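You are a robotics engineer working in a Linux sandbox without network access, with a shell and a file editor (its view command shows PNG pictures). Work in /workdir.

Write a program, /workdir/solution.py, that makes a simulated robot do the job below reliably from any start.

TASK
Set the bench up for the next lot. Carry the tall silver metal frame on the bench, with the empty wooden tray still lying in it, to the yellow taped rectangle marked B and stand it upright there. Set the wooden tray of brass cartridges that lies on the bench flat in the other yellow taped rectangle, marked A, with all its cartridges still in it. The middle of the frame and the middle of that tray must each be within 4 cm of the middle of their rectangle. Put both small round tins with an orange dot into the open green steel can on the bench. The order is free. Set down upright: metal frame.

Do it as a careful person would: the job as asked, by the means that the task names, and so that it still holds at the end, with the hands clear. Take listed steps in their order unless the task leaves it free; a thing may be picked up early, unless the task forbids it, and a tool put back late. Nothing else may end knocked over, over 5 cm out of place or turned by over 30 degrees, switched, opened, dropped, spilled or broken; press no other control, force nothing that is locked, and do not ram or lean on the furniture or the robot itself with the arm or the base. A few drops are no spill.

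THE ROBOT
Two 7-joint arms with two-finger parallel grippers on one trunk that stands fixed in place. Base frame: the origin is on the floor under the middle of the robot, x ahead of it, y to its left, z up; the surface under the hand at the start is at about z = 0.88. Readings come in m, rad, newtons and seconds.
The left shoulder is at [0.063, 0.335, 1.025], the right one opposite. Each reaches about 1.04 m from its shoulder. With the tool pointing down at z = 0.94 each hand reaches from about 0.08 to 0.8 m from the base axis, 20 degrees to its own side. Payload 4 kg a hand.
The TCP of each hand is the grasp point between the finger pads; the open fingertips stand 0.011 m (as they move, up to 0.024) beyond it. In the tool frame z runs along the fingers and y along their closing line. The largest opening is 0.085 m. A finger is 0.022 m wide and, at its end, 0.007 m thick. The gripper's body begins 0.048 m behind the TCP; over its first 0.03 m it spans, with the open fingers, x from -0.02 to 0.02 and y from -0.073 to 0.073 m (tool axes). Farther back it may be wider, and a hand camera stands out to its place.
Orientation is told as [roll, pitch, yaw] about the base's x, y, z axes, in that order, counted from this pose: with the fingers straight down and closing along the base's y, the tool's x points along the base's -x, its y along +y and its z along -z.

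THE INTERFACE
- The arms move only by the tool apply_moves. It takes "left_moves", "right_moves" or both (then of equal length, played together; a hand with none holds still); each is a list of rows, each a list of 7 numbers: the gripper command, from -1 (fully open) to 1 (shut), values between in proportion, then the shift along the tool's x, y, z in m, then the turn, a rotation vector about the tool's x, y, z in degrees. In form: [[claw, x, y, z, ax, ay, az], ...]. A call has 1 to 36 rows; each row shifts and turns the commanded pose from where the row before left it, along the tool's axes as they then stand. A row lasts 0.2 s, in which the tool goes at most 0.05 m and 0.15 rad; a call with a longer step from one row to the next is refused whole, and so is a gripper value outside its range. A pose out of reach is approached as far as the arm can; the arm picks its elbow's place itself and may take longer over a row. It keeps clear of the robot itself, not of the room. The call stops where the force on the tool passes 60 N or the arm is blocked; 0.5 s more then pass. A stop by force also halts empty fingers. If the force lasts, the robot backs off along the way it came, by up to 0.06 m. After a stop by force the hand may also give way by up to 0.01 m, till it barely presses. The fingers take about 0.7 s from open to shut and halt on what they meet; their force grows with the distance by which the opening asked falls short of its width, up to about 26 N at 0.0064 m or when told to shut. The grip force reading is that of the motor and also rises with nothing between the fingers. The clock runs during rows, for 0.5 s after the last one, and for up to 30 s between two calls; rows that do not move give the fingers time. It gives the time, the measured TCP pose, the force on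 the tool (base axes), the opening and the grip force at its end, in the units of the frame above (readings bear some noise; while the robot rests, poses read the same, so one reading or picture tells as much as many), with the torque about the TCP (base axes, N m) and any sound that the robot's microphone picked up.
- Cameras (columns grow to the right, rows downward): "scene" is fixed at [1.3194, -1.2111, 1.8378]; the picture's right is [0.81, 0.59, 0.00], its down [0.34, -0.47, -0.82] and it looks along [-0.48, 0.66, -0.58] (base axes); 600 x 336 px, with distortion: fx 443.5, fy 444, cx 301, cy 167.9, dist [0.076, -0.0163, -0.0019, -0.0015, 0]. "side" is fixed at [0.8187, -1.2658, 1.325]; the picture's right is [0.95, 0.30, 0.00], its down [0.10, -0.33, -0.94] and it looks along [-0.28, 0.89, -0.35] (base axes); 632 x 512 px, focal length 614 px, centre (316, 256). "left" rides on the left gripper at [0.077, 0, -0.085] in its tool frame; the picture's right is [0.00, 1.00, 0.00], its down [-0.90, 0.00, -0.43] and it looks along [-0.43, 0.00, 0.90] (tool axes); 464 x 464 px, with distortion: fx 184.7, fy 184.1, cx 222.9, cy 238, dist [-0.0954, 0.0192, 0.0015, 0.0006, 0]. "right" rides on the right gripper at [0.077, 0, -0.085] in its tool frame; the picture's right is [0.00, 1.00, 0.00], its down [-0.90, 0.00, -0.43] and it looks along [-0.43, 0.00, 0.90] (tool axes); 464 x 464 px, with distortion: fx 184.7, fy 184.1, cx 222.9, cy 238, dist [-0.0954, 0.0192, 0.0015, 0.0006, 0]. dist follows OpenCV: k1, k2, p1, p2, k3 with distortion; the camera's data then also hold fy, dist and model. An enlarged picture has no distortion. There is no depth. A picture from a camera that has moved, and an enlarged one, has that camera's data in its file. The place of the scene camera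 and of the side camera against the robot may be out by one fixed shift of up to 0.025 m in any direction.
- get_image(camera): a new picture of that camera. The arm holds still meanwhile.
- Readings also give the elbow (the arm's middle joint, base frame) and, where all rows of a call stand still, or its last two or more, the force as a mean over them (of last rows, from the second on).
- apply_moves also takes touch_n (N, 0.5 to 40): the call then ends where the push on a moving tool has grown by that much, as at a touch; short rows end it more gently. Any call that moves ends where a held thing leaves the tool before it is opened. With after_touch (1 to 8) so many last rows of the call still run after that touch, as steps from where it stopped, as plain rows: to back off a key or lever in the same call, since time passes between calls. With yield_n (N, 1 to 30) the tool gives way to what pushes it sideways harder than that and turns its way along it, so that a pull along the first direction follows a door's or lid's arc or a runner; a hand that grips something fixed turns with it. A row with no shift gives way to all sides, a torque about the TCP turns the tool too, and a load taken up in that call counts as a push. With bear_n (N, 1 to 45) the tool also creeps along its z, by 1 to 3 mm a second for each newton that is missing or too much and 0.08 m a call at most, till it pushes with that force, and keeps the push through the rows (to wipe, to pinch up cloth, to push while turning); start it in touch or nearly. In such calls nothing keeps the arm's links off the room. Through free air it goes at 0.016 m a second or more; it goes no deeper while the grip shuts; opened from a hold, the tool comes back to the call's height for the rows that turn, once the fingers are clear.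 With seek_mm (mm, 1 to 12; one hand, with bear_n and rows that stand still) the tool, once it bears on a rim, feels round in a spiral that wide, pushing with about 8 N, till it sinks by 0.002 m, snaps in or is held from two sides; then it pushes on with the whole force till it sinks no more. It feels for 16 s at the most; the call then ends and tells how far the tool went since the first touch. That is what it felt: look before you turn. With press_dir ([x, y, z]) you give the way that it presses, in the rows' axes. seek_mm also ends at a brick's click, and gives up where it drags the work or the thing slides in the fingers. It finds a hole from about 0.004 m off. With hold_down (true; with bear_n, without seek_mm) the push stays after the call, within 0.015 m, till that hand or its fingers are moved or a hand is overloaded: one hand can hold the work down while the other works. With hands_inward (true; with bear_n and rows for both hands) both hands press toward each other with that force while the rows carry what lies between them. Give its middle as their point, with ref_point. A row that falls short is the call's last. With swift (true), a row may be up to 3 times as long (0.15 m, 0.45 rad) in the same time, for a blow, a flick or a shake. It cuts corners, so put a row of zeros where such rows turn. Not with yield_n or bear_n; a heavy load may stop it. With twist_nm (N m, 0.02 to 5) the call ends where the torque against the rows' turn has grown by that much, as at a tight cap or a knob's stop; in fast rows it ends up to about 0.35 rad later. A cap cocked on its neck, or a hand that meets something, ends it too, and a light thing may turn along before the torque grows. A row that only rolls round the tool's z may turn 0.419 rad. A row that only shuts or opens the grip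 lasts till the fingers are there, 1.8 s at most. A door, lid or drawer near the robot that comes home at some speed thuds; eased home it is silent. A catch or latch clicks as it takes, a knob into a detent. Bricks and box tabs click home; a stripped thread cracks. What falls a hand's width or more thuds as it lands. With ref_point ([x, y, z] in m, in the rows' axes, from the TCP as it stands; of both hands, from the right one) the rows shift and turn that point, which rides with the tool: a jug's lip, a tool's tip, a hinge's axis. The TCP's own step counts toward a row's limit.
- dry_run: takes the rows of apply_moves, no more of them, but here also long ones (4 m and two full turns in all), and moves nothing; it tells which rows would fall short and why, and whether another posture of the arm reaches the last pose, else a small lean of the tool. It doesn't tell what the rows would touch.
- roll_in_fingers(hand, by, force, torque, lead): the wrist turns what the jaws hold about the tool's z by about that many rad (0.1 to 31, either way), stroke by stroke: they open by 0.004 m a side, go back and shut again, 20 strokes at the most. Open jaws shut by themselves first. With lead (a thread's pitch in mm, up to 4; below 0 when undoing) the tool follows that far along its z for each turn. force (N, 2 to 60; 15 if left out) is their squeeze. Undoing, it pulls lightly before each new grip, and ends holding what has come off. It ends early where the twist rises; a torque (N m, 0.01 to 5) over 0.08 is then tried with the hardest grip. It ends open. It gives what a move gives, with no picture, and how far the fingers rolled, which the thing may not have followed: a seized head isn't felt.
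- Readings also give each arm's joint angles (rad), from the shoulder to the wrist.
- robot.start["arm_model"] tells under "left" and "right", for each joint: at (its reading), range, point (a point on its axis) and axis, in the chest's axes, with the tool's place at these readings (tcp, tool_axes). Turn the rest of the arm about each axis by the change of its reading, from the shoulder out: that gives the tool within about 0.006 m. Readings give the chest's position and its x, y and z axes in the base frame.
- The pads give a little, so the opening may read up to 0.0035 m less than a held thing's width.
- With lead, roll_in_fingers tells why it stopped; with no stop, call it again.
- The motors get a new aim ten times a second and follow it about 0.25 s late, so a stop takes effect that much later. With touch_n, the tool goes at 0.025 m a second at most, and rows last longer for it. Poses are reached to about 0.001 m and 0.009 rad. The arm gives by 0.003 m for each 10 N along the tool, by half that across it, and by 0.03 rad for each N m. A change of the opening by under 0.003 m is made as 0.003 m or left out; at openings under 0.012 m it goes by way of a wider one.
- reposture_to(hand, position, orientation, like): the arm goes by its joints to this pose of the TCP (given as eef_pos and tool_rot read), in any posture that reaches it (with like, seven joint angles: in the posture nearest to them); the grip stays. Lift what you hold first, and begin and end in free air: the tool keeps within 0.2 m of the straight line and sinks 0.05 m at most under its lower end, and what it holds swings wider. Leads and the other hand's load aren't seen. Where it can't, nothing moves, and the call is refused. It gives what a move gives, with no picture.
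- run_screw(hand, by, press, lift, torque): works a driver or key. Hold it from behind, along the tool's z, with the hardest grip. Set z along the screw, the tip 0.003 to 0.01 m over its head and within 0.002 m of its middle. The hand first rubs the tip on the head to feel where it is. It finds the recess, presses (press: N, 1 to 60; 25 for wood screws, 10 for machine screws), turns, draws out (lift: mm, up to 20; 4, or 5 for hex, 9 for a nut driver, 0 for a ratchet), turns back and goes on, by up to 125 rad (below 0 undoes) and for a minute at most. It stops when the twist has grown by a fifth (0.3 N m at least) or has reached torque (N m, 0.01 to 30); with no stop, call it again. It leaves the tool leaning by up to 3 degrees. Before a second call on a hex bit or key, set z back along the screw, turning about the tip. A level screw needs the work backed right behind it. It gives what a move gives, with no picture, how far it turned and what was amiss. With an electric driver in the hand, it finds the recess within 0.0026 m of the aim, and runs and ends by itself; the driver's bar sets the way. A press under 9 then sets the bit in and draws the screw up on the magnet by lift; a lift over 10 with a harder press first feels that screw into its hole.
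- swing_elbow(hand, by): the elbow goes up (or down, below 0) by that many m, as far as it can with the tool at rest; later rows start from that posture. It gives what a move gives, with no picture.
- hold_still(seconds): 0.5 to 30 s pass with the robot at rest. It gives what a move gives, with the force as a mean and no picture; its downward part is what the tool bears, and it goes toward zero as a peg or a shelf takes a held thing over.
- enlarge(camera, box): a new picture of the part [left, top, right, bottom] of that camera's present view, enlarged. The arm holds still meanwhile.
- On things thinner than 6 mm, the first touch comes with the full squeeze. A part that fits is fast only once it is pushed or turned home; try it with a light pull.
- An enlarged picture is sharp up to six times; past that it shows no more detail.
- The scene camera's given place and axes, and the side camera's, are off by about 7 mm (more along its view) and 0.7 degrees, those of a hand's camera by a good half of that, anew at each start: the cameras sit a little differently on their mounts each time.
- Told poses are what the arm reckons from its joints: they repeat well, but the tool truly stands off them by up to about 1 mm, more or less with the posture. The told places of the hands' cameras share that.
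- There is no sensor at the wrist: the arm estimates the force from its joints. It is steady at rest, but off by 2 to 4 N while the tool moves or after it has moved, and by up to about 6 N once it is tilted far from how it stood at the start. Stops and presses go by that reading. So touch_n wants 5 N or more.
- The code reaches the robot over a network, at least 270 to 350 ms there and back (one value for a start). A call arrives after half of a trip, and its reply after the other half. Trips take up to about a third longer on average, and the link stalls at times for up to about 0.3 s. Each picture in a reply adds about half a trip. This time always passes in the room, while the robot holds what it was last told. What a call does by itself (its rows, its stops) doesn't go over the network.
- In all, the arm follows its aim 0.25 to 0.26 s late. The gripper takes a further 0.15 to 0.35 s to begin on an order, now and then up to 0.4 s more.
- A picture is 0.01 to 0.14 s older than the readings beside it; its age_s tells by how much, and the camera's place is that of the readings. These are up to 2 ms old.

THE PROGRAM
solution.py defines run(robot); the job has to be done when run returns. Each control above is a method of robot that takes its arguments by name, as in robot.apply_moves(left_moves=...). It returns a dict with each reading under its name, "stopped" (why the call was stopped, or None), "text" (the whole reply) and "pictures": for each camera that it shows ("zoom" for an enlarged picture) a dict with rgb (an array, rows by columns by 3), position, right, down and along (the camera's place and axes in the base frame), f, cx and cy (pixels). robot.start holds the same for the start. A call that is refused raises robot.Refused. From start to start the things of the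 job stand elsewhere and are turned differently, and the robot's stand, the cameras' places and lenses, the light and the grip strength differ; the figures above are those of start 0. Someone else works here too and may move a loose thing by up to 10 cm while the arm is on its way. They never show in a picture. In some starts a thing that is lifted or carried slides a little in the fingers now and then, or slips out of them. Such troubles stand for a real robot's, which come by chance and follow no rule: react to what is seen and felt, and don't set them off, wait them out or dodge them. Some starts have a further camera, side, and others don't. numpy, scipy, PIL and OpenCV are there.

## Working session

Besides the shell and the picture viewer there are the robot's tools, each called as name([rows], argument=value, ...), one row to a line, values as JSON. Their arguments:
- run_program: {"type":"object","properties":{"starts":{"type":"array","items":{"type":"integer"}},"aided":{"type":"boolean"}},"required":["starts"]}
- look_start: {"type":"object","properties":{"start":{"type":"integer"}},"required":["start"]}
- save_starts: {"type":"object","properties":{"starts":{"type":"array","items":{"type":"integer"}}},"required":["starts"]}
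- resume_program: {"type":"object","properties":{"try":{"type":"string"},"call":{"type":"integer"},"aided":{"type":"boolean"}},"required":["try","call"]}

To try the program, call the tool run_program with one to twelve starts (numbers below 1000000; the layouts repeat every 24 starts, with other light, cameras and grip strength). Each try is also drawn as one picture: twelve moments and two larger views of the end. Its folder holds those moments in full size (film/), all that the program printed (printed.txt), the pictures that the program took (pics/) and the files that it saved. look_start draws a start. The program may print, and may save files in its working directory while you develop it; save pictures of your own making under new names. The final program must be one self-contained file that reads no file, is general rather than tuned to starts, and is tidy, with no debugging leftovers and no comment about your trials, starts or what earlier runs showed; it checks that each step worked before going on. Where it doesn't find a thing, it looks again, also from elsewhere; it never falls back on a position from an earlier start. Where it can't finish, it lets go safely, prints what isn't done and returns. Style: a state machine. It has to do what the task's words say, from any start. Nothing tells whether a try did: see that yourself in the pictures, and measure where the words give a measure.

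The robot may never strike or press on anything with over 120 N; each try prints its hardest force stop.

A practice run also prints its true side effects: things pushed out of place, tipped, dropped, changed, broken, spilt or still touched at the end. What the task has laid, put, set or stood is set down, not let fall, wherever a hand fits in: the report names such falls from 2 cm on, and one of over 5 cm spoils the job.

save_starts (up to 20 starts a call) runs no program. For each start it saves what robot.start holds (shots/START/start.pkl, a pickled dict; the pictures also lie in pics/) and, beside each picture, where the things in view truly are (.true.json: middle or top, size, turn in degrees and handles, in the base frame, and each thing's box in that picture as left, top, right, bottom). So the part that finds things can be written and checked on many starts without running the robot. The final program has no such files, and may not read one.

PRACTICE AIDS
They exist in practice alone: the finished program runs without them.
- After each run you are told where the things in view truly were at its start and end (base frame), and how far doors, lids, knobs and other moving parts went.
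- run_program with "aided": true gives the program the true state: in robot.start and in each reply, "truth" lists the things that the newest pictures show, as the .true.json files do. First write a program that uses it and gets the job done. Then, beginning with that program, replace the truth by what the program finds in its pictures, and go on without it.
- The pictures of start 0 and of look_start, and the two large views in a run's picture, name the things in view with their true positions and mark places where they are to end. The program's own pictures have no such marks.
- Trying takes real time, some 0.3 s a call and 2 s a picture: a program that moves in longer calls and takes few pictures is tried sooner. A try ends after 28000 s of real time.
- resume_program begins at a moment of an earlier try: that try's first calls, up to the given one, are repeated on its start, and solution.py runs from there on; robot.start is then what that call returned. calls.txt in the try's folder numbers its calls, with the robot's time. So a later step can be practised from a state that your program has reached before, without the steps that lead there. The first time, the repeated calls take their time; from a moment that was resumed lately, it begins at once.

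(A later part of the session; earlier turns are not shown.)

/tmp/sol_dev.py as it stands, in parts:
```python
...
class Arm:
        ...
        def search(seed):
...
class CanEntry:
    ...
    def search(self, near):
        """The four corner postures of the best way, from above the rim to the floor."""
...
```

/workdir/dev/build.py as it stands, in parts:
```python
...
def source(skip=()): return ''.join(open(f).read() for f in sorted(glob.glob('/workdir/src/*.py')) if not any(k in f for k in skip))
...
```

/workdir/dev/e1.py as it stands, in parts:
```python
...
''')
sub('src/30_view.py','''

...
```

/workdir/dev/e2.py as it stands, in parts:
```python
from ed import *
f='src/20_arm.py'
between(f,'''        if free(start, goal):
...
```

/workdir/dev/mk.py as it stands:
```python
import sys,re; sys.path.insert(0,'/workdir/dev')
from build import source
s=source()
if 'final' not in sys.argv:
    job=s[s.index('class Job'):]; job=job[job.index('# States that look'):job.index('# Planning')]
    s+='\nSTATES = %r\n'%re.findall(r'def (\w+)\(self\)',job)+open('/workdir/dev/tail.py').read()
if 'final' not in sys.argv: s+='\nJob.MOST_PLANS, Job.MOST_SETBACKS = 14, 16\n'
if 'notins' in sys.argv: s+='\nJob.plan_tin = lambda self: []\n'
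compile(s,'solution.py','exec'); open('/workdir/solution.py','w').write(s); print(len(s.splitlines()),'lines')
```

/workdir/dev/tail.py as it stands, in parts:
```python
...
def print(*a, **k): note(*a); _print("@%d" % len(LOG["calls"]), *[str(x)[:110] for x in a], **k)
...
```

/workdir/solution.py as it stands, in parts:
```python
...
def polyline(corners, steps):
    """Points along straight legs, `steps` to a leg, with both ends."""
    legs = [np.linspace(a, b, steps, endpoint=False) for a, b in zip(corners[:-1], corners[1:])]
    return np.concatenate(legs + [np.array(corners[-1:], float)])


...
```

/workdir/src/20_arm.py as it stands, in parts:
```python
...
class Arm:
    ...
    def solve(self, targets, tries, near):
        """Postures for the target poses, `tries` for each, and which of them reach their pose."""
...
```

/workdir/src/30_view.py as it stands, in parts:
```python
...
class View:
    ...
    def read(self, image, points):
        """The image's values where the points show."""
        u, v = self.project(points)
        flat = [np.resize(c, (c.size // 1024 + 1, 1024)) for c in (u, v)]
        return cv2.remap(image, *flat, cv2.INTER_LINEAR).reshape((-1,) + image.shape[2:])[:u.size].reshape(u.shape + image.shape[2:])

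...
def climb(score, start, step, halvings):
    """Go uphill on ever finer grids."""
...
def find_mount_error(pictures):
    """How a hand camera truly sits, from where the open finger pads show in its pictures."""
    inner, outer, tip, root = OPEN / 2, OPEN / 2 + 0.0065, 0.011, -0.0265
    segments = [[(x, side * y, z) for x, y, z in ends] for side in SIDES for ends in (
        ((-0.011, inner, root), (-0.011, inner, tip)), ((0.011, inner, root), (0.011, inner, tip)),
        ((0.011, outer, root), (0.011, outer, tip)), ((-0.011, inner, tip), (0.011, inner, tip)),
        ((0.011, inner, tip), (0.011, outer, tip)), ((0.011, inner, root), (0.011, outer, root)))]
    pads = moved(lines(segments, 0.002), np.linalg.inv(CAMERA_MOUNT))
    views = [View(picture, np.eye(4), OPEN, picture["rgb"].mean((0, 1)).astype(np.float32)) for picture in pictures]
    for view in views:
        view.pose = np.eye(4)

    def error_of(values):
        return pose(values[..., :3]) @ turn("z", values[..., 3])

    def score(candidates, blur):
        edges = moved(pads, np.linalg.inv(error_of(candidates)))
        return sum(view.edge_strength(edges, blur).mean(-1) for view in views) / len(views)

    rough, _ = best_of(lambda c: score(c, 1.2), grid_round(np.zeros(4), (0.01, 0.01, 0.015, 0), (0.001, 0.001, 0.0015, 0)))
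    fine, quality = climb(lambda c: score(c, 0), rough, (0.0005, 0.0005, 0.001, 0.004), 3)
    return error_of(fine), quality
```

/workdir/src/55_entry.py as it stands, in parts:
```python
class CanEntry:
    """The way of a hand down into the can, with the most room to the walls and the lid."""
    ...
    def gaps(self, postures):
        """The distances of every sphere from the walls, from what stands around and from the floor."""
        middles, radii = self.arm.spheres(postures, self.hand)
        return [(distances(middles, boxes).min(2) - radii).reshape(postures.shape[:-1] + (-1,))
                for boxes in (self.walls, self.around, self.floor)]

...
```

```bash
cd /workdir; cat src/55_entry.py src/60_hand.py src/70_scene.py
```

```text
class CanEntry:
    """The way of a hand down into the can, with the most room to the walls and the lid."""

    HEIGHTS = BENCH + np.array([0.235, 0.155, 0.085])       # of the tin at the corners of the way
    RELEASE_WIDTH = 0.061

    def __init__(self, arm, can, grip, obstacles, tins_inside):
        self.arm, self.can, self.tin_in_tool = arm, can, np.linalg.inv(grip) @ pose([0, 0, TIN_HEIGHT / 2])
        self.hand = np.vstack([hand_spheres(self.RELEASE_WIDTH), tin_spheres(grip)])
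        self.walls = placed(CAN_WALLS, can)
        self.around = placed([CAN_LID, *CAN_LID_FITTINGS], can) + obstacles
        self.floor = placed([span((-0.3, 0.3), (-0.3, 0.3), (-0.2, CAN_FLOOR))], can)
        self.floor += placed([Box(pose([*tin[:2], 0]), np.array([0.012, 0.012, 0]), 0.018) for tin in tins_inside], can)

    def tin_at(self, postures):
        return (self.arm.tool(postures) @ self.tin_in_tool)[..., :3, 3]

    def gaps(self, postures):
        """The distances of every sphere from the walls, from what stands around and from the floor."""
        middles, radii = self.arm.spheres(postures, self.hand)
        return [(distances(middles, boxes).min(2) - radii).reshape(postures.shape[:-1] + (-1,))
                for boxes in (self.walls, self.around, self.floor)]

    def strain(self, postures):
        """Residuals that grow as anything comes close or a joint nears its limit."""
        walls, around, floor = self.gaps(postures)
        nearness = -np.concatenate([walls / 0.005, around / 0.008, (floor - 0.001) / 0.0015], -1)
        beyond = np.maximum(self.arm.low - postures, postures - self.arm.high) + 0.1
        terms = [np.exp(np.minimum(nearness, 0)) + np.maximum(nearness, 0), 10 * np.maximum(beyond, 0)]
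        return np.concatenate(terms, -1).reshape(len(postures), -1)

    def drop(self, postures):
        """How far the tin's middle sinks when it is let go."""
        return self.tin_at(postures)[..., 2] - (BENCH + CAN_FLOOR + TIN_HEIGHT / 2)

    def end_residuals(self, postures):
        inside = apply(np.linalg.inv(on_bench(self.can)), self.tin_at(postures))
        drop = self.drop(postures)
        return np.column_stack([self.strain(postures), 20 * drop, 80 * np.maximum(drop - 0.014, 0),
                                500 * np.maximum(drop - 0.034, 0),
                                200 * np.maximum(np.abs(inside[:, :2]) - [0.12, 0.05], 0)])

    def way_residuals(self, ways):
        corners = ways.reshape(len(ways), 4, 7)
        legs = np.diff(corners, axis=1)
        between = corners[:, :-1, None] + np.array([0, 1 / 3, 2 / 3])[:, None] * legs[:, :, None]
        idle = np.linalg.svd(self.arm.jacobian(corners[:, :-1] + legs / 2)[0])[2][:, 6].reshape(legs.shape)
        swivel = idle * (idle * legs).sum(2, keepdims=True)         # rows of tool moves cannot swing the elbow
        return np.column_stack([self.end_residuals(corners[:, -1]), 0.6 * self.strain(between),
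                                100 * (self.tin_at(corners[:, :-1])[..., 2] - self.HEIGHTS),
                                0.8 * legs.reshape(len(ways), -1), 30 * swivel.reshape(len(ways), -1)])

    def search(self, near):
        """The four corner postures of the best way, from above the rim to the floor."""
        end = on_bench(self.can)[:3, 3] + [-0.03, 0, 0.04]
        targets = [tool_pose(end, [0.4, lean, -1], heading(spin))
                   for lean in (-0.3, 0.3) for spin in np.radians([-135, -45, 45, 135])]
        guesses, _ = self.arm.solve(np.array(targets), 5, near)
        guesses[:, :3] = [(-0.4 * side, 1.2, -1.5 * side) for side in np.resize((1, 1, 0, -1, -1), len(guesses))]
        for _ in range(15):
            guesses = self.arm.step(guesses, np.repeat(targets, 5, 0), 1e-3)[0]
        guesses[:, ::2] = wrap(guesses[:, ::2])
        ends, costs = minimise(self.end_residuals, guesses, 50)
        ends = ends[np.argsort(costs + 0.02 * np.abs(ends - near).sum(1))[:6]]
        corners = [ends]
        for height in self.HEIGHTS[::-1]:
            tools = self.arm.tool(corners[0])
            rise = (height - self.tin_at(corners[0])[:, 2]) / np.maximum(-tools[:, 2, 2], 0.5)
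            targets, postures = drawn_back(tools, rise), corners[0]
            for _ in range(5):
                postures = self.arm.step(postures, targets, 1e-3)[0]
            corners.insert(0, postures)
        return self.refine(np.stack(corners, 1))

    def refine(self, ways):
        return minimise(self.way_residuals, np.reshape(ways, (-1, 28)), 45)[0][0].reshape(4, 7)

    def room(self, way):
        """The least room on a way, to the walls and to what stands around."""
        walls, around, _ = self.gaps(polyline(way, 8))
        return float(walls.min()), float(around.min())


# ----------------------------------------------------------------------------------------- the robot

class Hand:
    """One arm with its gripper and its camera. A move that is stopped or refused raises a Setback."""

    FINGERS_DOWN = np.diag([-1.0, 1.0, -1.0])

    def __init__(self, robot, readings, name):
        self.robot, self.readings, self.name = robot, readings, name
        self.side = 1 if name == "left" else -1
        self.arm = Arm(robot.start, name)
        self.aim, self.claw = self.tool, -1.0               # what the robot was last told
        self.mount_error, self.white = np.eye(4), None
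        self.view = None                                    # the last picture from the present pose

    def reading(self, name):
        return np.array(self.readings[self.name + "_" + name])

    @property
    def tool(self):
        return pose(self.reading("eef_pos"), Rotation.from_euler("xyz", self.reading("tool_rot")).as_matrix() @ self.FINGERS_DOWN)

    @property
    def posture(self):
        return self.reading("joint angles")

    @property
    def width(self):
        return float(self.reading("gripper_width"))

    @property
    def upward_force(self):
        return float(self.reading("contact_force")[2])

    def holds(self, style):
        return self.claw == 1 and abs(self.width - style.width) < (0.003 if style is TRAY_SLIDE else 0.006)

    def command(self, control, **arguments):
        self.view = None
        try:
            reply = control(**arguments)
        except self.robot.Refused as refusal:
            raise Refusal(f"the robot refused a move ({refusal})") from None
        self.readings.update(reply)
        trouble = reply["stopped"] or next((key for key in reply if "out of reach" in key), None)
        if trouble:
            self.aim = self.tool
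            raise (Touch if "as much as was asked" in trouble else Setback)(trouble)

    def follow(self, targets, step=0.025, **guard):
        """Lead the tool through poses, by at most `step` in each row."""
        rows = []
        for target in np.reshape(targets, (-1, 4, 4)):
            axes = self.aim[:3, :3]
            shift, swing = target[:3, 3] - self.aim[:3, 3], vector_of(axes.T @ target[:3, :3])
            count = int(max(np.linalg.norm(shift), np.linalg.norm(swing) / 4) / step) + 1
            rows += [[self.claw, *(shift @ axes @ rotation_of(swing * k / count) / count), *np.degrees(swing / count)]
                     for k in range(count)]
            self.aim = target
        for first in range(0, len(rows), 36):
            self.command(self.robot.apply_moves, **{self.name + "_moves": np.array(rows[first:first + 36]).tolist()}, **guard)

    def open_to(self, width):
        claw = float(np.clip(1 - 2 * width / OPEN, -1, 1))
        if claw != self.claw:
            self.claw = claw
            self.command(self.robot.apply_moves, **{self.name + "_moves": [[claw, 0, 0, 0, 0, 0, 0]]})

    def shut(self):
        self.open_to(0)

    def travel(self, posture, obstacles, load=np.empty((0, 4)), allowed=None):
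        """Go to a posture by a free way."""
        spheres = np.vstack([hand_spheres(self.width), load])
        way = self.arm.route(self.posture, posture, spheres, [*obstacles, BENCH_SLAB], allowed)
        if way is None:
            raise Setback("there is no free way for the arm")
        for start, end in zip(way[:-1], way[1:]):
            for stop in np.linspace(start, end, 1 + int(np.ceil((np.abs(end - start).max() - 0.01) / 0.8)))[1:]:
                self.reposture(stop)

    def reposture(self, posture):
        """The robot refuses some long moves by the joints that it makes in shorter parts."""
        tool = self.arm.tool(posture)
        angles = Rotation.from_matrix(tool[:3, :3] @ self.FINGERS_DOWN).as_euler("xyz")
        try:
            self.command(self.robot.reposture_to, hand=self.name, position=tool[:3, 3].tolist(),
                         orientation=angles.tolist(), like=posture.tolist())
        except Refusal:
            if np.abs(posture - self.posture).max() < 0.08:
                raise
            for stop in np.linspace(self.posture, posture, 4)[1:]:
                self.reposture(stop)
        self.aim = tool
        if np.abs(self.posture - posture).max() > 0.5:
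            raise Setback("the arm has taken another posture than the one planned")

    def set_elbow(self, posture):
        """Swing the elbow to the height that it has in this posture, where it stands out to the side."""
        rise = self.arm.chain(posture)[0][0, 3, 2] - self.arm.chain(self.posture)[0][0, 3, 2]
        if abs(rise) > 0.004:
            self.command(self.robot.swing_elbow, hand=self.name, by=float(rise))

    def picture(self):
        return self.robot.get_image(camera=self.name)["pictures"][self.name]

    def look(self):
        if self.view is None:
            self.view = View(self.picture(), self.mount_error, self.width, self.white, self.claw == 1)
            self.white = self.view.white
        return self.view

    def enlarge(self, point, radius):
        """An enlarged view of what lies within `radius` of a point."""
        view = self.look()
        size = np.array(view.rgb.shape[1::-1])
        half = np.clip(1.15 * radius * view.pixels_per_metre(point), size.min() / 14, size.min() / 2)
        middle = np.clip(view.project(np.asarray(point)), half, size - half)
        box = np.round([*(middle - half), *(middle + half)]).astype(int).tolist()
        picture = self.robot.enlarge(camera=self.name, box=box)["pictures"]["zoom"]
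        return View(picture, self.mount_error, self.width, self.white, self.claw == 1)

    def viewpoint(self, target, sights, obstacles):
        """The handiest posture that shows the target along one of the sights (azimuth, elevation, distance)."""
        tools = [tool_pose(target - distance * heading(*angles), heading(*angles), heading(angles[0], angles[1] + 1))
                 @ pose(-CAMERA_MOUNT[:3, 3]) for *angles, distance in sights]
        postures, reached = self.arm.solve(np.array(tools), 10, self.posture)
        room = self.arm.clearance(postures, hand_spheres(OPEN), [*obstacles, BENCH_SLAB])
        costs = np.abs(postures - self.posture).sum(1) + 0.5 * (np.arange(len(postures)) // 10)
        usable = reached & (room > 0.04)
        return postures[usable][np.argmin(costs[usable])] if usable.any() else None


# ----------------------------------------------------------------------------------------- the bench

class Scene:
    """What the pictures have shown of the bench. What has not been found is None."""

    TINS = 2
    TOLERANCE = 0.027           # of a thing's middle from that of its rectangle

    def __init__(self, hands):
        self.hands, self.views = hands, []
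        self.rectangles, self.spots = None, None            # as found, the left one first; by their letters
        self.tray = self.frame = self.can = None
        self.tins = []                                      # on the bench
        self.tins_in_can = []                               # points in the can's axes
        self.measured_can = None                            # the can's place as seen from close by
        self.lost_at = None                                 # where a tin last slipped out of the jaws

    def obstacles(self, without=None):
        """Boxes round everything that is known to stand on the bench, but for the thing at the place `without`."""
        things = [(FITTINGS, self.rectangles and self.rectangles[0] * [1, 1, 0]), (TRAY, self.tray), (FRAME, self.frame),
                  (CAN, self.can), *((TIN, tin) for tin in self.tins)]
        return TRUNK + [box for model, place in things if place is not None and place is not without for box in placed(model, place)]

    def screens(self, without=None):
        """Boxes round what hides other things from a camera."""
        things = [(FRAME_HULL, self.frame), ([CAN_BODY, CAN_LID], self.can), (TRAY, self.tray)]
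        return [box for model, place in things if place is not None and place is not without for box in placed(model, place)]

    def missing(self):
        found = {"rectangles": self.spots, "tray": self.tray, "frame": self.frame, "can": self.can}
        names = [name for name, place in found.items() if place is None]
        return names + ["tins"] * (self.tins_not_found() and (not self.tins or self.lost_at is not None))

    def tins_not_found(self):
        return len(self.tins) + len(self.tins_in_can) < self.TINS

    def in_place(self, thing, letter):
        return thing is not None and bool(self.spots) and apart(thing, self.spots[letter]) < self.TOLERANCE

    def not_done(self):
        checks = {"the frame is not seen standing in B": self.in_place(self.frame, "B"),
                  "the tray of cartridges is not seen lying in A": self.in_place(self.tray, "A"),
                  "not both tins are seen in the can": len(self.tins_in_can) >= self.TINS and not self.tins}
        return [text for text, holds in checks.items() if not holds]

    def begin_survey(self):
        self.tray = self.frame = self.can = None
        self.tins, self.views = [], []

    def update(self):
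        """Add what the hands' cameras show now, and search all views for what is still missing."""
        self.views += [hand.look() for hand in self.hands]
        if self.frame is None or self.tray is None:
            self.locate_frame_and_tray()
        if self.can is None:
            self.locate_can()
        if self.spots is None:
            self.locate_spots()
        self.locate_tins()

    def close_ups(self, place, radius, height=0.03):
        """Enlarged views of a place, from those cameras that show most of it, the nearer one first."""
        middle = on_bench(place, height)[:3, 3]
        hiding = [box for box in self.screens() if distances(middle - [0, 0, 0.015], [box]) > 0]
        for hand in sorted(self.hands, key=lambda hand: apart(hand.tool[:, 3], place)):
            if hand.look().shows(middle + 0.5 * radius * RING, hiding).mean() > 0.4:
                yield hand.enlarge(middle, radius)

    def locate_frame_and_tray(self):
        self.tray = None
        tray = find_tray(self.views)
        frame = find_frame(self.views, tray.place)
        self.frame = frame.place if frame.quality > 0.26 else None
        hiding = self.screens()
        for view in self.close_ups(tray.place, 0.16):
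            place, quality = fit_tray(view, tray.place, 0.028, hiding)
            end = fuller_end(view, place)
            if quality > 0.35 and abs(end) > 0.15:
                self.tray = place + [0, 0, np.pi * (end < 0)]
                return

    def locate_can(self):
        """The place measured from close by holds as long as the can is seen there."""
        (can, quality), measured = find_can(self.views, self.screens()), self.measured_can
        if quality > 0.35:
            if measured is not None and apart(can, measured) < 0.018 and abs(wrap(can[2] - measured[2])) < 0.08:
                self.can = measured
            else:
                self.can, self.measured_can = can, None

    def measure_can(self, views, least_quality, pull):
        """Whether these close views show the can about where it was; they then give its place."""
        place, quality = fit(CAN_SHAPE, views, self.can, 0.02, 0.09, self.screens(self.can), pull)
        self.measured_can = None
        if quality > least_quality:
            self.can = self.measured_can = place
        return self.measured_can is not None

    def locate_spots(self):
        self.rectangles = find_spots(self.views)
        for spot, other in permutations(self.rectangles or [], 2):
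            for view in self.close_ups(spot, 0.19, 0):
                letter = read_letter(view, spot)
                if letter:
                    self.spots = {letter: spot, "A" if letter == "B" else "B": other}
                    return

    def may_be_new_tin(self, place):
        """Whether a place is on the bench and clear of the tins found so far."""
        on_it = not self.rectangles or distances(on_bench(place)[:3, 3], placed([BENCH_AREA], self.rectangles[0] * [1, 1, 0])) < 0
        return on_it and all(apart(place, tin) > 0.04 for tin in self.tins)

    def confirm_tin(self, place, fit_in):
        """Whether an enlarged view shows a tin at this place, which is then noted."""
        for view in self.close_ups(place, 0.07, TIN_HEIGHT):
            found = fit_in(view, place, 0.02, self.screens())
            if found.quality > TIN_PICK.least_quality:
                self.tins.append(found.place)
                return True
        return False

    def locate_tins(self):
        hiding, views = self.screens(), self.views[-len(self.hands):]
        dots = [dot for dot in find_dots(views, (0.68, 0.05), (0.4, 0.8), hiding) if self.may_be_new_tin(dot.place)]
        dots.sort(key=lambda dot: -fit(TIN_SHAPE, views, dot.place, 0.008, 0, hiding).quality - dot.quality)
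        for rank, dot in enumerate(dots[:5]):
            if (rank == 0 or self.tins_not_found()) and self.may_be_new_tin(dot.place):
                self.confirm_tin(dot.place, fit_upright_tin)

    def locate_upturned_tin(self):
        """A tin that has fallen may lie upside down, and then only shows in enlarged views."""
        tiles, obstacles = [np.array([x, y, 0]) for x, y in product((0.48, 0.88), (-0.5, -0.1, 0.3, 0.7))], self.obstacles()
        for tile in [self.lost_at, *sorted(tiles, key=lambda tile: apart(tile, self.lost_at))]:
            for view in self.close_ups(tile, 0.22, TIN_HEIGHT):
                for place, _ in find_discs(view, tile, 0.25, self.screens()):
                    in_the_open = view.shows(on_bench([place], TIN_HEIGHT)[:, :3, 3], obstacles).all()
                    if in_the_open and self.may_be_new_tin(place) and self.confirm_tin(place, fit_tin):
                        return

    def unknown_in_can(self, points):
        return [point for point in points if all(apart(point, known) > 0.04 for known in self.tins_in_can)]

    def note_tins_in_can(self, view):
        self.tins_in_can += self.unknown_in_can(find_tins_in_can(view, self.can))

    def note_release(self, views, point):
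        """Count the tin that was let go at this point if the views show it; it may lie on top of the other one."""
        seen = [tin for view in views for tin in find_tins_in_can(view, self.can)]
        released = apply(np.linalg.inv(on_bench(self.can)), [point])[0]
        self.tins_in_can += (self.unknown_in_can(seen) or [tin for tin in seen if apart(tin, released) < 0.05])[:1]
```

```bash
cd /workdir; cat src/80_job.py; cat dev/tail.py; cat dev/build.py
```

```text
# --------------------------------------------------------------------------------- the state machine

class Job:
    """Each state is a method that returns the next state; a Setback in any of them leads to `recover`."""

    # Postures high over the bench, alike for both arms. The first one shows nearly all of it.
    OVERLOOKS = np.array([(-0.05, -0.26, -0.26, 0.91, 0.07, 1.84, -0.18), (-0.7, -0.3, -0.1, 1.0, -0.1, 1.9, 0.8),
                          (0.3, -0.1, 0.0, 0.8, 0.2, 1.9, -0.9), (-0.5, 0.0, -0.1, 0.8, 0.3, 1.8, 0.9)])
    PARKED = np.array([-1.05, -0.26, -0.26, 0.91, 0.07, 1.84, -0.18])
    MOST_PLANS, MOST_SETBACKS = 24, 40
    TOUCH = 10                  # N, at which a guarded move ends
    BORNE = 12                  # N, the least that a hand feels of the frame's weight

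    def __init__(self, robot):
        readings = dict(robot.start)
        self.robot, self.hands = robot, [Hand(robot, readings, name) for name in ("left", "right")]
        self.scene = Scene(self.hands)
        self.plan = None            # the piece of work under way
        self.place = None           # where its thing was last seen
        self.grip = None            # the tool's pose in the axes of the thing, while it holds it
        self.way_out = []           # tool poses that lead the working hand back into free air
        self.entry_way = None       # postures that lead it into the can
        self.begun, self.failed = [], []        # plans
        self.can_searched = False

    def run(self):
        state, setbacks = self.calibrate, 0
        while state:
            try:
                state = state()
            except Setback as setback:
                print(f"Setback in {state.__name__}: {setback}")
                setbacks += 1
                state = self.recover if setbacks < self.MOST_SETBACKS else self.finish

    # States that look and decide

    def calibrate(self):
        """The open fingers show how each camera sits on its hand."""
        for hand in self.hands:
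            self.travel(hand, self.OVERLOOKS[0])
            hand.mount_error, _ = find_mount_error([self.robot.start["pictures"][hand.name], hand.picture()])
        return self.survey

    def survey(self):
        """Look the bench over, from further places as long as something is missing."""
        self.plan, scene = None, self.scene
        for count, overlook in enumerate(self.OVERLOOKS):
            for hand in self.hands:
                self.travel(hand, overlook)
                hand.open_to(OPEN)
            if count == 0:
                scene.begin_survey()
            scene.update()
            if "tins" in scene.missing() and scene.lost_at is not None:
                if not self.can_searched and scene.can is not None:
                    return self.search_can
                scene.locate_upturned_tin()
            if not scene.missing():
                return self.choose
        return self.search_can if "tins" in scene.missing() and not self.can_searched and scene.can is not None else self.choose

    def search_can(self):
        """A tin that is nowhere on the bench may be in the can."""
        hand, scene = self.hand_for_can(), self.scene
        self.can_searched = True
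        self.travel(self.other(hand), self.PARKED)
        for azimuth, along in product((0, 0.9, -0.9), (0, -0.1, 0.1)):
            target = apply(on_bench(scene.can), [[along, 0, 0]])[0] - 0.08 * heading(azimuth)
            posture = hand.viewpoint(target, list(product([azimuth], (-1.4, -1.2), (0.5, 0.42))), self.obstacles(hand))
            if posture is not None and "tins" in scene.missing():
                self.travel(hand, posture)
                scene.note_tins_in_can(hand.look())
        return self.survey if scene.missing() else self.choose

    def choose(self):
        """The tins go first, while there is the most room round the can."""
        scene = self.scene
        if len(self.begun) == self.MOST_PLANS:
            return self.finish
        if scene.tins and scene.can is not None and scene.measured_can is None:
            return self.measure_can
        for planner in (self.plan_tin, self.plan_frame, self.plan_tray):
            plans = planner()
            if plans:
                self.plan = plans[0]
                self.begun.append(self.plan)
                return self.approach
        return self.finish

    def measure_can(self):
        """The hand only just fits into the can, so look at it from close by and from two sides."""
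        hand, views = self.hand_for_can(), []
        rim = on_bench(self.scene.can, CAN_RIM)[:3, 3]
        self.travel(self.other(hand), self.PARKED)
        for azimuths in ((0.9, 1.2, 0.6), (-0.1, -0.4, -0.7, 0.2)):
            posture = hand.viewpoint(rim, list(product(azimuths, (-0.7, -0.45), (0.38, 0.46))), self.obstacles(hand))
            if posture is not None:
                self.travel(hand, posture)
                views.append(hand.look())
        if not self.scene.measure_can(views or self.scene.views, 0.35, pull=0):
            raise Setback("the can is not where the survey showed it")
        return self.choose

    # States that move things

    def approach(self):
        hand = self.plan.hand
        self.travel(self.other(hand), self.PARKED)
        hand.open_to(self.plan.style.opening)
        self.travel(hand, self.plan.posture)
        if self.plan.style is FRAME_CARRY:
            hand.set_elbow(self.plan.posture)
        return self.grasp

    def grasp(self):
        """Close in by stages, with a new look at the thing before each."""
        hand, style, option = self.plan.hand, self.plan.style, self.plan.option
        self.place = self.plan.start
        for shares in ((1, 0.55), (0.55, 0)):
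            self.place = self.relocate(0.02)
            grip = on_bench(self.place) @ option.grip
            self.way_out = stood_off(grip, style, option.tilt, np.linspace(0, 1, 5))
            hand.follow(stood_off(grip, style, option.tilt, shares), touch_n=self.TOUCH)
        if style is not TIN_PICK:       # a tin that is not between the jaws shows in their width
            self.relocate(0.008)
        hand.shut()
        self.check_hold()
        self.grip = option.grip
        return {"tin": self.bring_tin, "frame": self.carry_frame, "tray": self.slide_tray}[style.thing]

    def bring_tin(self):
        self.scene.tins = [tin for tin in self.scene.tins if tin is not self.plan.start]
        self.can_searched = False
        self.leave()
        self.check_hold()
        self.travel_with_tin(self.entry_way[0])
        return self.lower_tin

    def lower_tin(self):
        """Down into the can, let go just over its floor, and look on the way out that the tin lies there."""
        hand, scene = self.plan.hand, self.scene
        if not scene.measure_can([hand.look()], 0.22, pull=5):
            raise Setback("the can is not where it was measured")
        entry = self.can_entry(self.grip)
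        self.entry_way = entry.refine(self.entry_way)
        path = hand.arm.tool(polyline(self.entry_way, 4))
        self.way_out = path[::-1]
        try:
            hand.follow(path, touch_n=self.TOUCH)
        except Touch:
            if entry.drop(hand.posture) > max(0.018, entry.drop(self.entry_way[-1]) + 0.005):
                raise
        self.check_hold()
        hand.open_to(entry.RELEASE_WIDTH)
        self.grip, point, views = None, entry.tin_at(hand.posture), []
        for share in (0.5, 1):
            self.leave(share)
            views.append(hand.look())
        scene.note_release(views, point)
        return self.survey

    def return_tin(self):
        """Take a tin that cannot go into the can now back to where it lay."""
        hand = self.plan.hand
        self.leave()
        self.travel_with_tin(self.plan.posture)
        self.way_out = stood_off(on_bench(self.place) @ self.grip, TIN_PICK, 0, np.linspace(0, 1, 5))
        with suppress(Touch):
            hand.follow(self.way_out[::-1], touch_n=self.TOUCH)
        return self.let_go

    def carry_frame(self):
        """Lift the frame just clear of the bench, and feel after every short leg that the hand still bears it."""
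        hand = self.plan.hand
        path = on_bench(course(self.place, self.plan.option), self.plan.style.lift) @ self.grip
        unloaded = hand.upward_force
        for count, target in enumerate(path):
            if count:
                hand.follow(target, 0.012, touch_n=1.5 * self.TOUCH)
            else:
                hand.follow(target, 0.005)
            self.check_hold()
            if unloaded - hand.upward_force < self.BORNE:
                raise Setback("the hand does not bear the frame's weight")
        return self.put_down

    def slide_tray(self):
        """The tray is too heavy to be lifted by a wall, so it stays flat on the bench all the way."""
        self.plan.hand.follow(on_bench(course(self.place, self.plan.option)) @ self.grip, 0.01, touch_n=2 * self.TOUCH)
        self.check_hold()
        return self.put_down

    def put_down(self):
        """Lower the frame or the tray where it is, till the bench bears it."""
        hand, style = self.plan.hand, self.plan.style
        thing = hand.aim @ np.linalg.inv(self.grip)
        place = np.array([*thing[:2, 3], np.arctan2(thing[1, 0], thing[0, 0])])
        standing, self.grip = on_bench(place) @ self.grip, None
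        self.way_out = stood_off(standing, style, self.plan.option.tilt, np.linspace(0, 1, 5))
        setattr(self.scene, style.thing, place)
        if style.lift and hand.holds(style):
            with suppress(Touch):
                hand.follow(pose([0, 0, -0.002]) @ standing, 0.004, touch_n=35)
        return self.let_go

    def let_go(self):
        hand, style = self.plan.hand, self.plan.style
        self.grip = None
        if hand.claw == 1:
            hand.open_to(CanEntry.RELEASE_WIDTH if style is TIN_PICK else style.opening)
        self.leave()
        return self.survey

    # States that end things

    def recover(self):
        """Set down what is held and get clear; the survey then shows how things stand."""
        if self.plan is None:
            return self.survey
        self.failed.append(self.plan)
        if self.grip is None:
            return self.let_go
        if self.plan.style is not TIN_PICK:
            return self.put_down
        if self.plan.hand.holds(TIN_PICK):
            return self.return_tin
        self.scene.lost_at = np.array([*self.plan.hand.tool[:2, 3], 0])
        return self.let_go

    def finish(self):
        """What is still held now is lowered till something bears it."""
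        for hand in self.hands:
            if hand.claw == 1:
                with suppress(Setback):
                    hand.follow(pose([0, 0, BENCH + 0.02 - hand.tool[2, 3]]) @ hand.tool, touch_n=self.TOUCH)
            with suppress(Setback):
                hand.open_to(OPEN)
        for text in self.scene.not_done():
            print("Not done:", text)
        if not self.scene.not_done():
            print("The bench is set up.")

    # Planning

    def plans(self, hand, style, start, options, thing, onward=None):
        """Plans to move `thing` from `start`, where it stands or will stand. What has failed before counts against them."""
        obstacles = self.scene.obstacles(thing) + self.other(hand).arm.as_obstacles(self.PARKED)
        failed = [plan for plan in self.failed if plan.hand is hand and plan.style is style and apart(plan.start, start) < 0.015]
        return [plan._replace(cost=plan.cost + sum(likeness(plan, other) for other in failed))
                for plan in plan_handling(hand, style, start, options, obstacles, onward)]

    def plan_tin(self):
        """A grip that leads on smoothly into the can; the hand leans far only where it cannot reach the tin otherwise."""
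        if self.scene.can is None or not self.scene.tins:
            return []
        hand = self.hand_for_can()
        self.entry_way = self.can_entry(tin_grip(0, 0)).search(hand.posture)
        for leans in np.radians([(0, 18), (36, 54)]):
            plans = by_cost(self.plans(hand, TIN_PICK, tin, tin_options(tin, leans), tin, self.entry_way[0]) for tin in self.scene.tins)
            if plans:
                return plans
        return []

    def plan_frame(self):
        """Straight to B if a level hand can take the frame well as it stands; else first to where one can."""
        frame, spots = self.scene.frame, self.scene.spots
        if frame is None or not spots or self.scene.in_place(frame, "B"):
            return []

        def carries(start):
            return by_cost(self.plans(hand, FRAME_CARRY, start, frame_carry_options(start, spots["B"], hand.side), frame)
                           for hand in self.hands)

        best = carries(frame)[:1]
        if best and best[0].cost < 7 + 2 * sum(plan.style is FRAME_TURN for plan in self.begun):
            return best
        turns = by_cost(self.plans(hand, FRAME_TURN, frame, frame_turn_options(frame, spots["B"]), frame) for hand in self.hands)
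        stands = {}
        for plan in turns:
            stands.setdefault(tuple(plan.option.goal), plan)
        for plan in stands.values():
            onward = carries(plan.option.goal)
            if onward:
                best = by_cost([best, [plan._replace(cost=onward[0].cost + 1)]])
                if onward[0].cost < 6:
                    break
        return best

    def plan_tray(self):
        tray, spots = self.scene.tray, self.scene.spots
        if tray is None or not spots or self.scene.in_place(tray, "A"):
            return []
        return by_cost(self.plans(hand, TRAY_SLIDE, tray, tray_options(tray, spots["A"]), tray) for hand in self.hands)

    def can_entry(self, grip):
        scene = self.scene
        around = [box for box in scene.obstacles(scene.can) if distances(on_bench(scene.can, 0.2)[:3, 3], [box]) < 0.5]
        return CanEntry(self.hand_for_can().arm, scene.can, grip, around, scene.tins_in_can)

    # Steps that several states share

    def other(self, hand):
        return self.hands[hand is self.hands[0]]

    def hand_for_can(self):
        return self.hands[int(self.scene.can[1] < 0)]

    def obstacles(self, hand):
        other = self.other(hand)
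        return self.scene.obstacles() + other.arm.as_obstacles(other.posture)

    def travel(self, hand, posture):
        hand.travel(posture, self.obstacles(hand))

    def travel_with_tin(self, posture):
        """The tin stays over the bench all the way."""
        hand, nearest = self.plan.hand, min(0.4, self.place[0] - 0.02)
        hand.travel(posture, self.obstacles(hand), tin_spheres(self.grip), lambda points: points[:, 0] > nearest)
        self.check_hold()

    def leave(self, share=1.0):
        """Follow this share of what is left of the way out, from its point nearest to the tool."""
        if len(self.way_out):
            hand = self.plan.hand
            nearest = np.argmin(np.linalg.norm(self.way_out[:, :3, 3] - hand.tool[:3, 3], axis=1))
            last = nearest + int(share * (len(self.way_out) - 1 - nearest))
            hand.follow(self.way_out[nearest + 1:last + 1], 0.015)
            self.way_out = self.way_out[last:] if share < 1 else []

    def check_hold(self):
        hand, style = self.plan.hand, self.plan.style
        if not hand.holds(style):
            raise Setback(f"the jaws are {hand.width:.3f} m apart, so they do not hold the {style.thing}")

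    def relocate(self, reach):
        """Where the working hand's camera shows the thing, which must be within `reach` of where it was."""
        style = self.plan.style
        place, quality = style.fit(self.plan.hand.look(), self.place, reach)
        if quality < style.least_quality or apart(place, self.place) > reach + 0.004:
            raise Setback(f"the {style.thing} is not where it was seen before")
        return place


def run(robot):
    Job(robot).run()

# ---- development logging
import pickle, time, traceback
LOG = {"pics": [], "calls": [], "events": []}
NOW = {"state": "", "job": None, "truth": {}}
def _place(t): return np.array([*t.get("centre", t.get("top"))[:2], np.radians(t.get("yaw", 0))])
def _truth(kind):
    T = NOW["truth"]
    if kind == "can":
        t = T.get("can lid")
        if not t: return [_place(t) - [-0.004 * ("centre" in t), 0, np.pi / 2] for n, t in T.items() if "steel can" in n]
        piv, c = np.array(t["pivot"][:2]), np.array(t["centre"][:2]); ax = np.array(t["axis"][:2]); d = unit([ax[1], -ax[0]])
        return [np.array([*(piv - 0.151 * d), np.arctan2(d[1], d[0])])]
    key = {"frame": "metal frame", "tray": "part-filled", "tin": "orange", "A": "taped spot A", "B": "taped spot B", "empty": "empty wooden"}[kind]
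    return [_place(t) for n, t in T.items() if n.startswith(key)]
def _err(kind, p):
    ts = _truth(kind)
    if p is None: return kind + ":None"
    if not ts: return kind + ("" if not NOW["truth"] else ":?")
    t = min(ts, key=lambda t: apart(t, p))
    return "%s(%.0f %.0f" % (kind, *(1e3 * (p[:2] - t[:2]))) + (")" if kind in ("tin", "A", "B") else " %.1f)" % np.degrees(wrap(p[2] - t[2], np.pi if kind == "frame" else 2 * np.pi)))
def note(*a): LOG["events"].append("@%d " % len(LOG["calls"]) + " ".join(map(str, a)))
_print = print
def print(*a, **k): note(*a); _print("@%d" % len(LOG["calls"]), *[str(x)[:110] for x in a], **k)
class Proxy:
    def __init__(s, robot): s.r, s.start, s.Refused = robot, robot.start, robot.Refused; s.note(robot.start)
    def note(s, o):
        for t in o.get("truth") or []: NOW["truth"][t["name"] + (str(np.round(t["centre"], 2)) if "tin" in t["name"] else "")] = t
    def __getattr__(s, name):
        def call(**kw):
            try: o = getattr(s.r, name)(**kw)
            except s.Refused as e: note("  refused", name, str(e)[:60]); raise
            s.note(o); job = NOW["job"]
            if o.get("pictures") and job:
                hand = job.hands[kw["camera"] == "right"]; sc = job.scene
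                LOG["pics"].append(dict(state=NOW["state"], n=len(LOG["calls"]) + 1, hand=hand.name, zoom=name == "enlarge", pic=next(iter(o["pictures"].values())), width=hand.width, claw=hand.claw,
                    mount=hand.mount_error, white=hand.white, truth={k: _truth(k) for k in ("frame", "tray", "tin", "can", "A", "B", "empty")}, style=job.plan and (job.plan.style.thing, job.plan.style.width),
                    scene=dict(frame=sc.frame, tray=sc.tray, can=sc.can, tins=list(sc.tins), inside=list(sc.tins_in_can), place=job.place, rectangles=sc.rectangles, spots=sc.spots)))
            LOG["calls"].append((NOW["state"], name, kw, {k: v for k, v in o.items() if k not in ("pictures", "truth")}))
            if o.get("stopped"): note("stop", NOW["state"], o["stopped"])
            if "heard" in o["text"]: print(NOW["state"], [l for l in o["text"].splitlines() if "heard" in l][0][-60:])
            return o
        return call
def _wrap(name):
    f = getattr(Job, name)
    def g(self):
        NOW["state"], NOW["job"] = name, self; note("->", name); r = f(self); sc = self.scene
        if name == "survey": note("survey x%d" % (len(sc.views) // 2), *[_err(k, p) for k, p in [("frame", sc.frame), ("tray", sc.tray), ("can", sc.can)] + [("tin", t) for t in sc.tins]], "in", len(sc.tins_in_can))
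        if name == "choose" and self.plan: note("plan", self.plan.style.thing, self.plan.style.width, self.plan.hand.name, "%.1f" % self.plan.cost, np.round(self.plan.start, 3), np.round(self.plan.option.goal, 3))
        return r
    g.__name__ = name; setattr(Job, name, g)
for _n in STATES: _wrap(_n)
_fit = fit
def fit(shape, views, *a, **k):
    r = _fit(shape, views, *a, **k)
    if NOW["state"] in ("measure_can", "lower_tin"):
        note("  fit", _err({id(CAN_SHAPE): "can", id(FRAME_SHAPE): "frame", id(TRAY_SHAPE): "tray"}.get(id(shape), "tin"), r.place), "q%.2f" % r.quality, "views", len(views))
    return r
def _logged(style):
    def f(view, place, reach):
        r = style.fit(view, place, reach); note("  look", _err(style.thing, r.place), "q%.2f" % r.quality, "shift %.0f" % (1e3 * apart(r.place, place))); return r
    return style._replace(fit=f)
TIN_PICK, FRAME_TURN, FRAME_CARRY, TRAY_SLIDE = map(_logged, (TIN_PICK, FRAME_TURN, FRAME_CARRY, TRAY_SLIDE))
_refine = CanEntry.refine
def _ref(self, w):
    w = _refine(self, w); note("  entry room", np.round(np.multiply(self.room(w), 1e3)), "drop %.3f" % self.drop(w[-1])); return w
CanEntry.refine = _ref
def run(robot):
    t0 = time.time(); c0 = time.process_time()
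    try: Job(Proxy(robot)).run()
    except Exception: _print(traceback.format_exc()[-900:])
    LOG["start"] = robot.start; pickle.dump(LOG, open("log.pkl", "wb")); open("events.txt", "w").write("\n".join(LOG["events"]) + "\n")
    _print("real %.0f cpu %.0f" % (time.time() - t0, time.process_time() - c0))
import glob,types,sys
def source(skip=()): return ''.join(open(f).read() for f in sorted(glob.glob('/workdir/src/*.py')) if not any(k in f for k in skip))
def module():
    m=types.ModuleType('sol'); open('/tmp/sol_dev.py','w').write(source()); exec(compile(source(),'/tmp/sol_dev.py','exec'),m.__dict__); return m
```

```bash
cd /workdir; cat > dev/lint.py <<'EOF'
import ast,sys,re,collections
sys.path.insert(0,'/workdir/dev')
from build import source
s=source(); t=ast.parse(s)
loads=collections.Counter()
for n in ast.walk(t):
    if isinstance(n,ast.Name) and isinstance(n.ctx,ast.Load): loads[n.id]+=1
    if isinstance(n,ast.Attribute) and isinstance(n.ctx,ast.Load): loads[n.attr]+=1
for n in ast.walk(t):
    names=[]
    if isinstance(n,(ast.FunctionDef,ast.ClassDef)): names=[n.name]
    if isinstance(n,ast.Name) and isinstance(n.ctx,ast.Store): names=[n.id]
    if isinstance(n,ast.Attribute) and isinstance(n.ctx,ast.Store): names=[n.attr]
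    if isinstance(n,(ast.Import,ast.ImportFrom)): names=[(a.asname or a.name) for a in n.names]
    for k in names:
        if not loads[k] and k not in('_','__init__'): print('unused',k,n.lineno)
# unused locals / args
for f in ast.walk(t):
    if isinstance(f,ast.FunctionDef):
        ld={n.id for n in ast.walk(f) if isinstance(n,ast.Name) and isinstance(n.ctx,ast.Load)}
        st={n.id for n in ast.walk(f) if isinstance(n,ast.Name) and isinstance(n.ctx,ast.Store)}|{a.arg for a in f.args.args}
        for k in st-ld-{'_','self'}: print('local unused',f.name,k)
# method attributes used
meths={f.name for c in ast.walk(t) if isinstance(c,ast.ClassDef) for f in c.body if isinstance(f,ast.FunctionDef)}
attrs={n.attr for n in ast.walk(t) if isinstance(n,ast.Attribute)}
print('methods never used as attribute',meths-attrs)
print('long lines',[(i+1,len(l)) for i,l in enumerate(s.splitlines()) if len(l)>130])
print([l for l in s.splitlines() if re.search(r'open\(|pickle|truth|trial|debug|TODO|start \d',l)])
EOF
python3 dev/lint.py; ls runs | tail -15; ls runs/030_start119
```

```text
methods never used as attribute {'__init__', 'room'}
long lines [(445, 133), (566, 133), (591, 133), (599, 134), (616, 133), (728, 132), (789, 133), (1202, 133), (1592, 136)]
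['        trials = guesses - np.linalg.solve(normal, slopes @ values[:, 0, :, None])[..., 0]', '        costs, trial_costs = (values[:, 0] ** 2).sum(1), (residuals(trials) ** 2).sum(1)', '        better = trial_costs < costs', '        guesses[better], costs[better] = trials[better], trial_costs[better]']
029_start97
029_start98
029_start99
030_start108
030_start109
030_start110
030_start111
030_start112
030_start113
030_start114
030_start115
030_start116
030_start117
030_start118
030_start119
calls.txt
events.txt
film
film.png
log.pkl
pics
printed.txt
solution.py
```

```bash
cd /workdir; cp -r src old/src6; python3 - <<'EOF'
import re
def sub(f,a,b):
    s=open(f).read(); assert s.count(a)==1,(f,a,s.count(a)); open(f,'w').write(s.replace(a,b))
sub('src/55_entry.py','''
    def room(self, way):
        """The least room on a way, to the walls and to what stands around."""
        walls, around, _ = self.gaps(polyline(way, 8))
        return float(walls.min()), float(around.min())
''','')
sub('dev/tail.py','_refine = CanEntry.refine\n','''def _room(self, way):
    walls, around, _ = self.gaps(polyline(way, 8)); return float(walls.min()), float(around.min())
CanEntry.room = _room
_refine = CanEntry.refine
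''')
sub('src/30_view.py','''    fine, quality = climb(lambda c: score(c, 0), rough, (0.0005, 0.0005, 0.001, 0.004), 3)
    return error_of(fine), quality''','''    fine, _ = climb(lambda c: score(c, 0), rough, (0.0005, 0.0005, 0.001, 0.004), 3)
    return error_of(fine)''')
sub('src/80_job.py','hand.mount_error, _ = find_mount_error','hand.mount_error = find_mount_error')
sub('src/20_arm.py','''        trials = guesses - np.linalg.solve(normal, slopes @ values[:, 0, :, None])[..., 0]
        costs, trial_costs = (values[:, 0] ** 2).sum(1), (residuals(trials) ** 2).sum(1)
        better = trial_costs < costs
        guesses[better], costs[better] = trials[better], trial_costs[better]''','''        stepped = guesses - np.linalg.solve(normal, slopes @ values[:, 0, :, None])[..., 0]
        costs, stepped_costs = (values[:, 0] ** 2).sum(1), (residuals(stepped) ** 2).sum(1)
        better = stepped_costs < costs
        guesses[better], costs[better] = stepped[better], stepped_costs[better]''')
EOF
python3 dev/mk.py final; python3 dev/lint.py; awk 'length>130{print NR": "$0}' solution.py
```

```text
1673 lines
methods never used as attribute {'__init__'}
long lines [(445, 133), (566, 133), (591, 133), (599, 134), (616, 133), (728, 132), (789, 133), (1197, 133), (1587, 136)]
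[]
445:         return cv2.remap(image, *flat, cv2.INTER_LINEAR).reshape((-1,) + image.shape[2:])[:u.size].reshape(u.shape + image.shape[2:])
566: TRAY_SHAPE = Shape(lines(box_segments(*TRAY) + [edge for edge in box_segments(TRAY_MOUTH) if edge[:, 2].min() > 0.024], 0.006), TRAY)
591:     return np.array([np.where(view.shows(points, boxes), view.read(view.layer(name), points), unseen) for view in views], np.float32)
599:         outside = np.maximum(np.abs(x * np.cos(yaw) + y * np.sin(yaw)) - half[0], np.abs(y * np.cos(yaw) - x * np.sin(yaw)) - half[1])
616:     parts = [(view, Edges(*(values[shown] for values in shape.edges)), round(blur * view.pixels_per_metre(on_bench(near)[:3, 3]), 1))
728:         return sum(np.where(view.shows(points, boxes), view.read(view.layer("dark", 1.5), points), 0.75).mean(-1) for view in views)
789:     return max([fit_upright_tin(view, place, reach, boxes), *find_discs(view, place, reach, boxes)], key=lambda found: found.quality)
1197:         return TRUNK + [box for model, place in things if place is not None and place is not without for box in placed(model, place)]
1587:             plans = by_cost(self.plans(hand, TIN_PICK, tin, tin_options(tin, leans), tin, self.entry_way[0]) for tin in self.scene.tins)
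```

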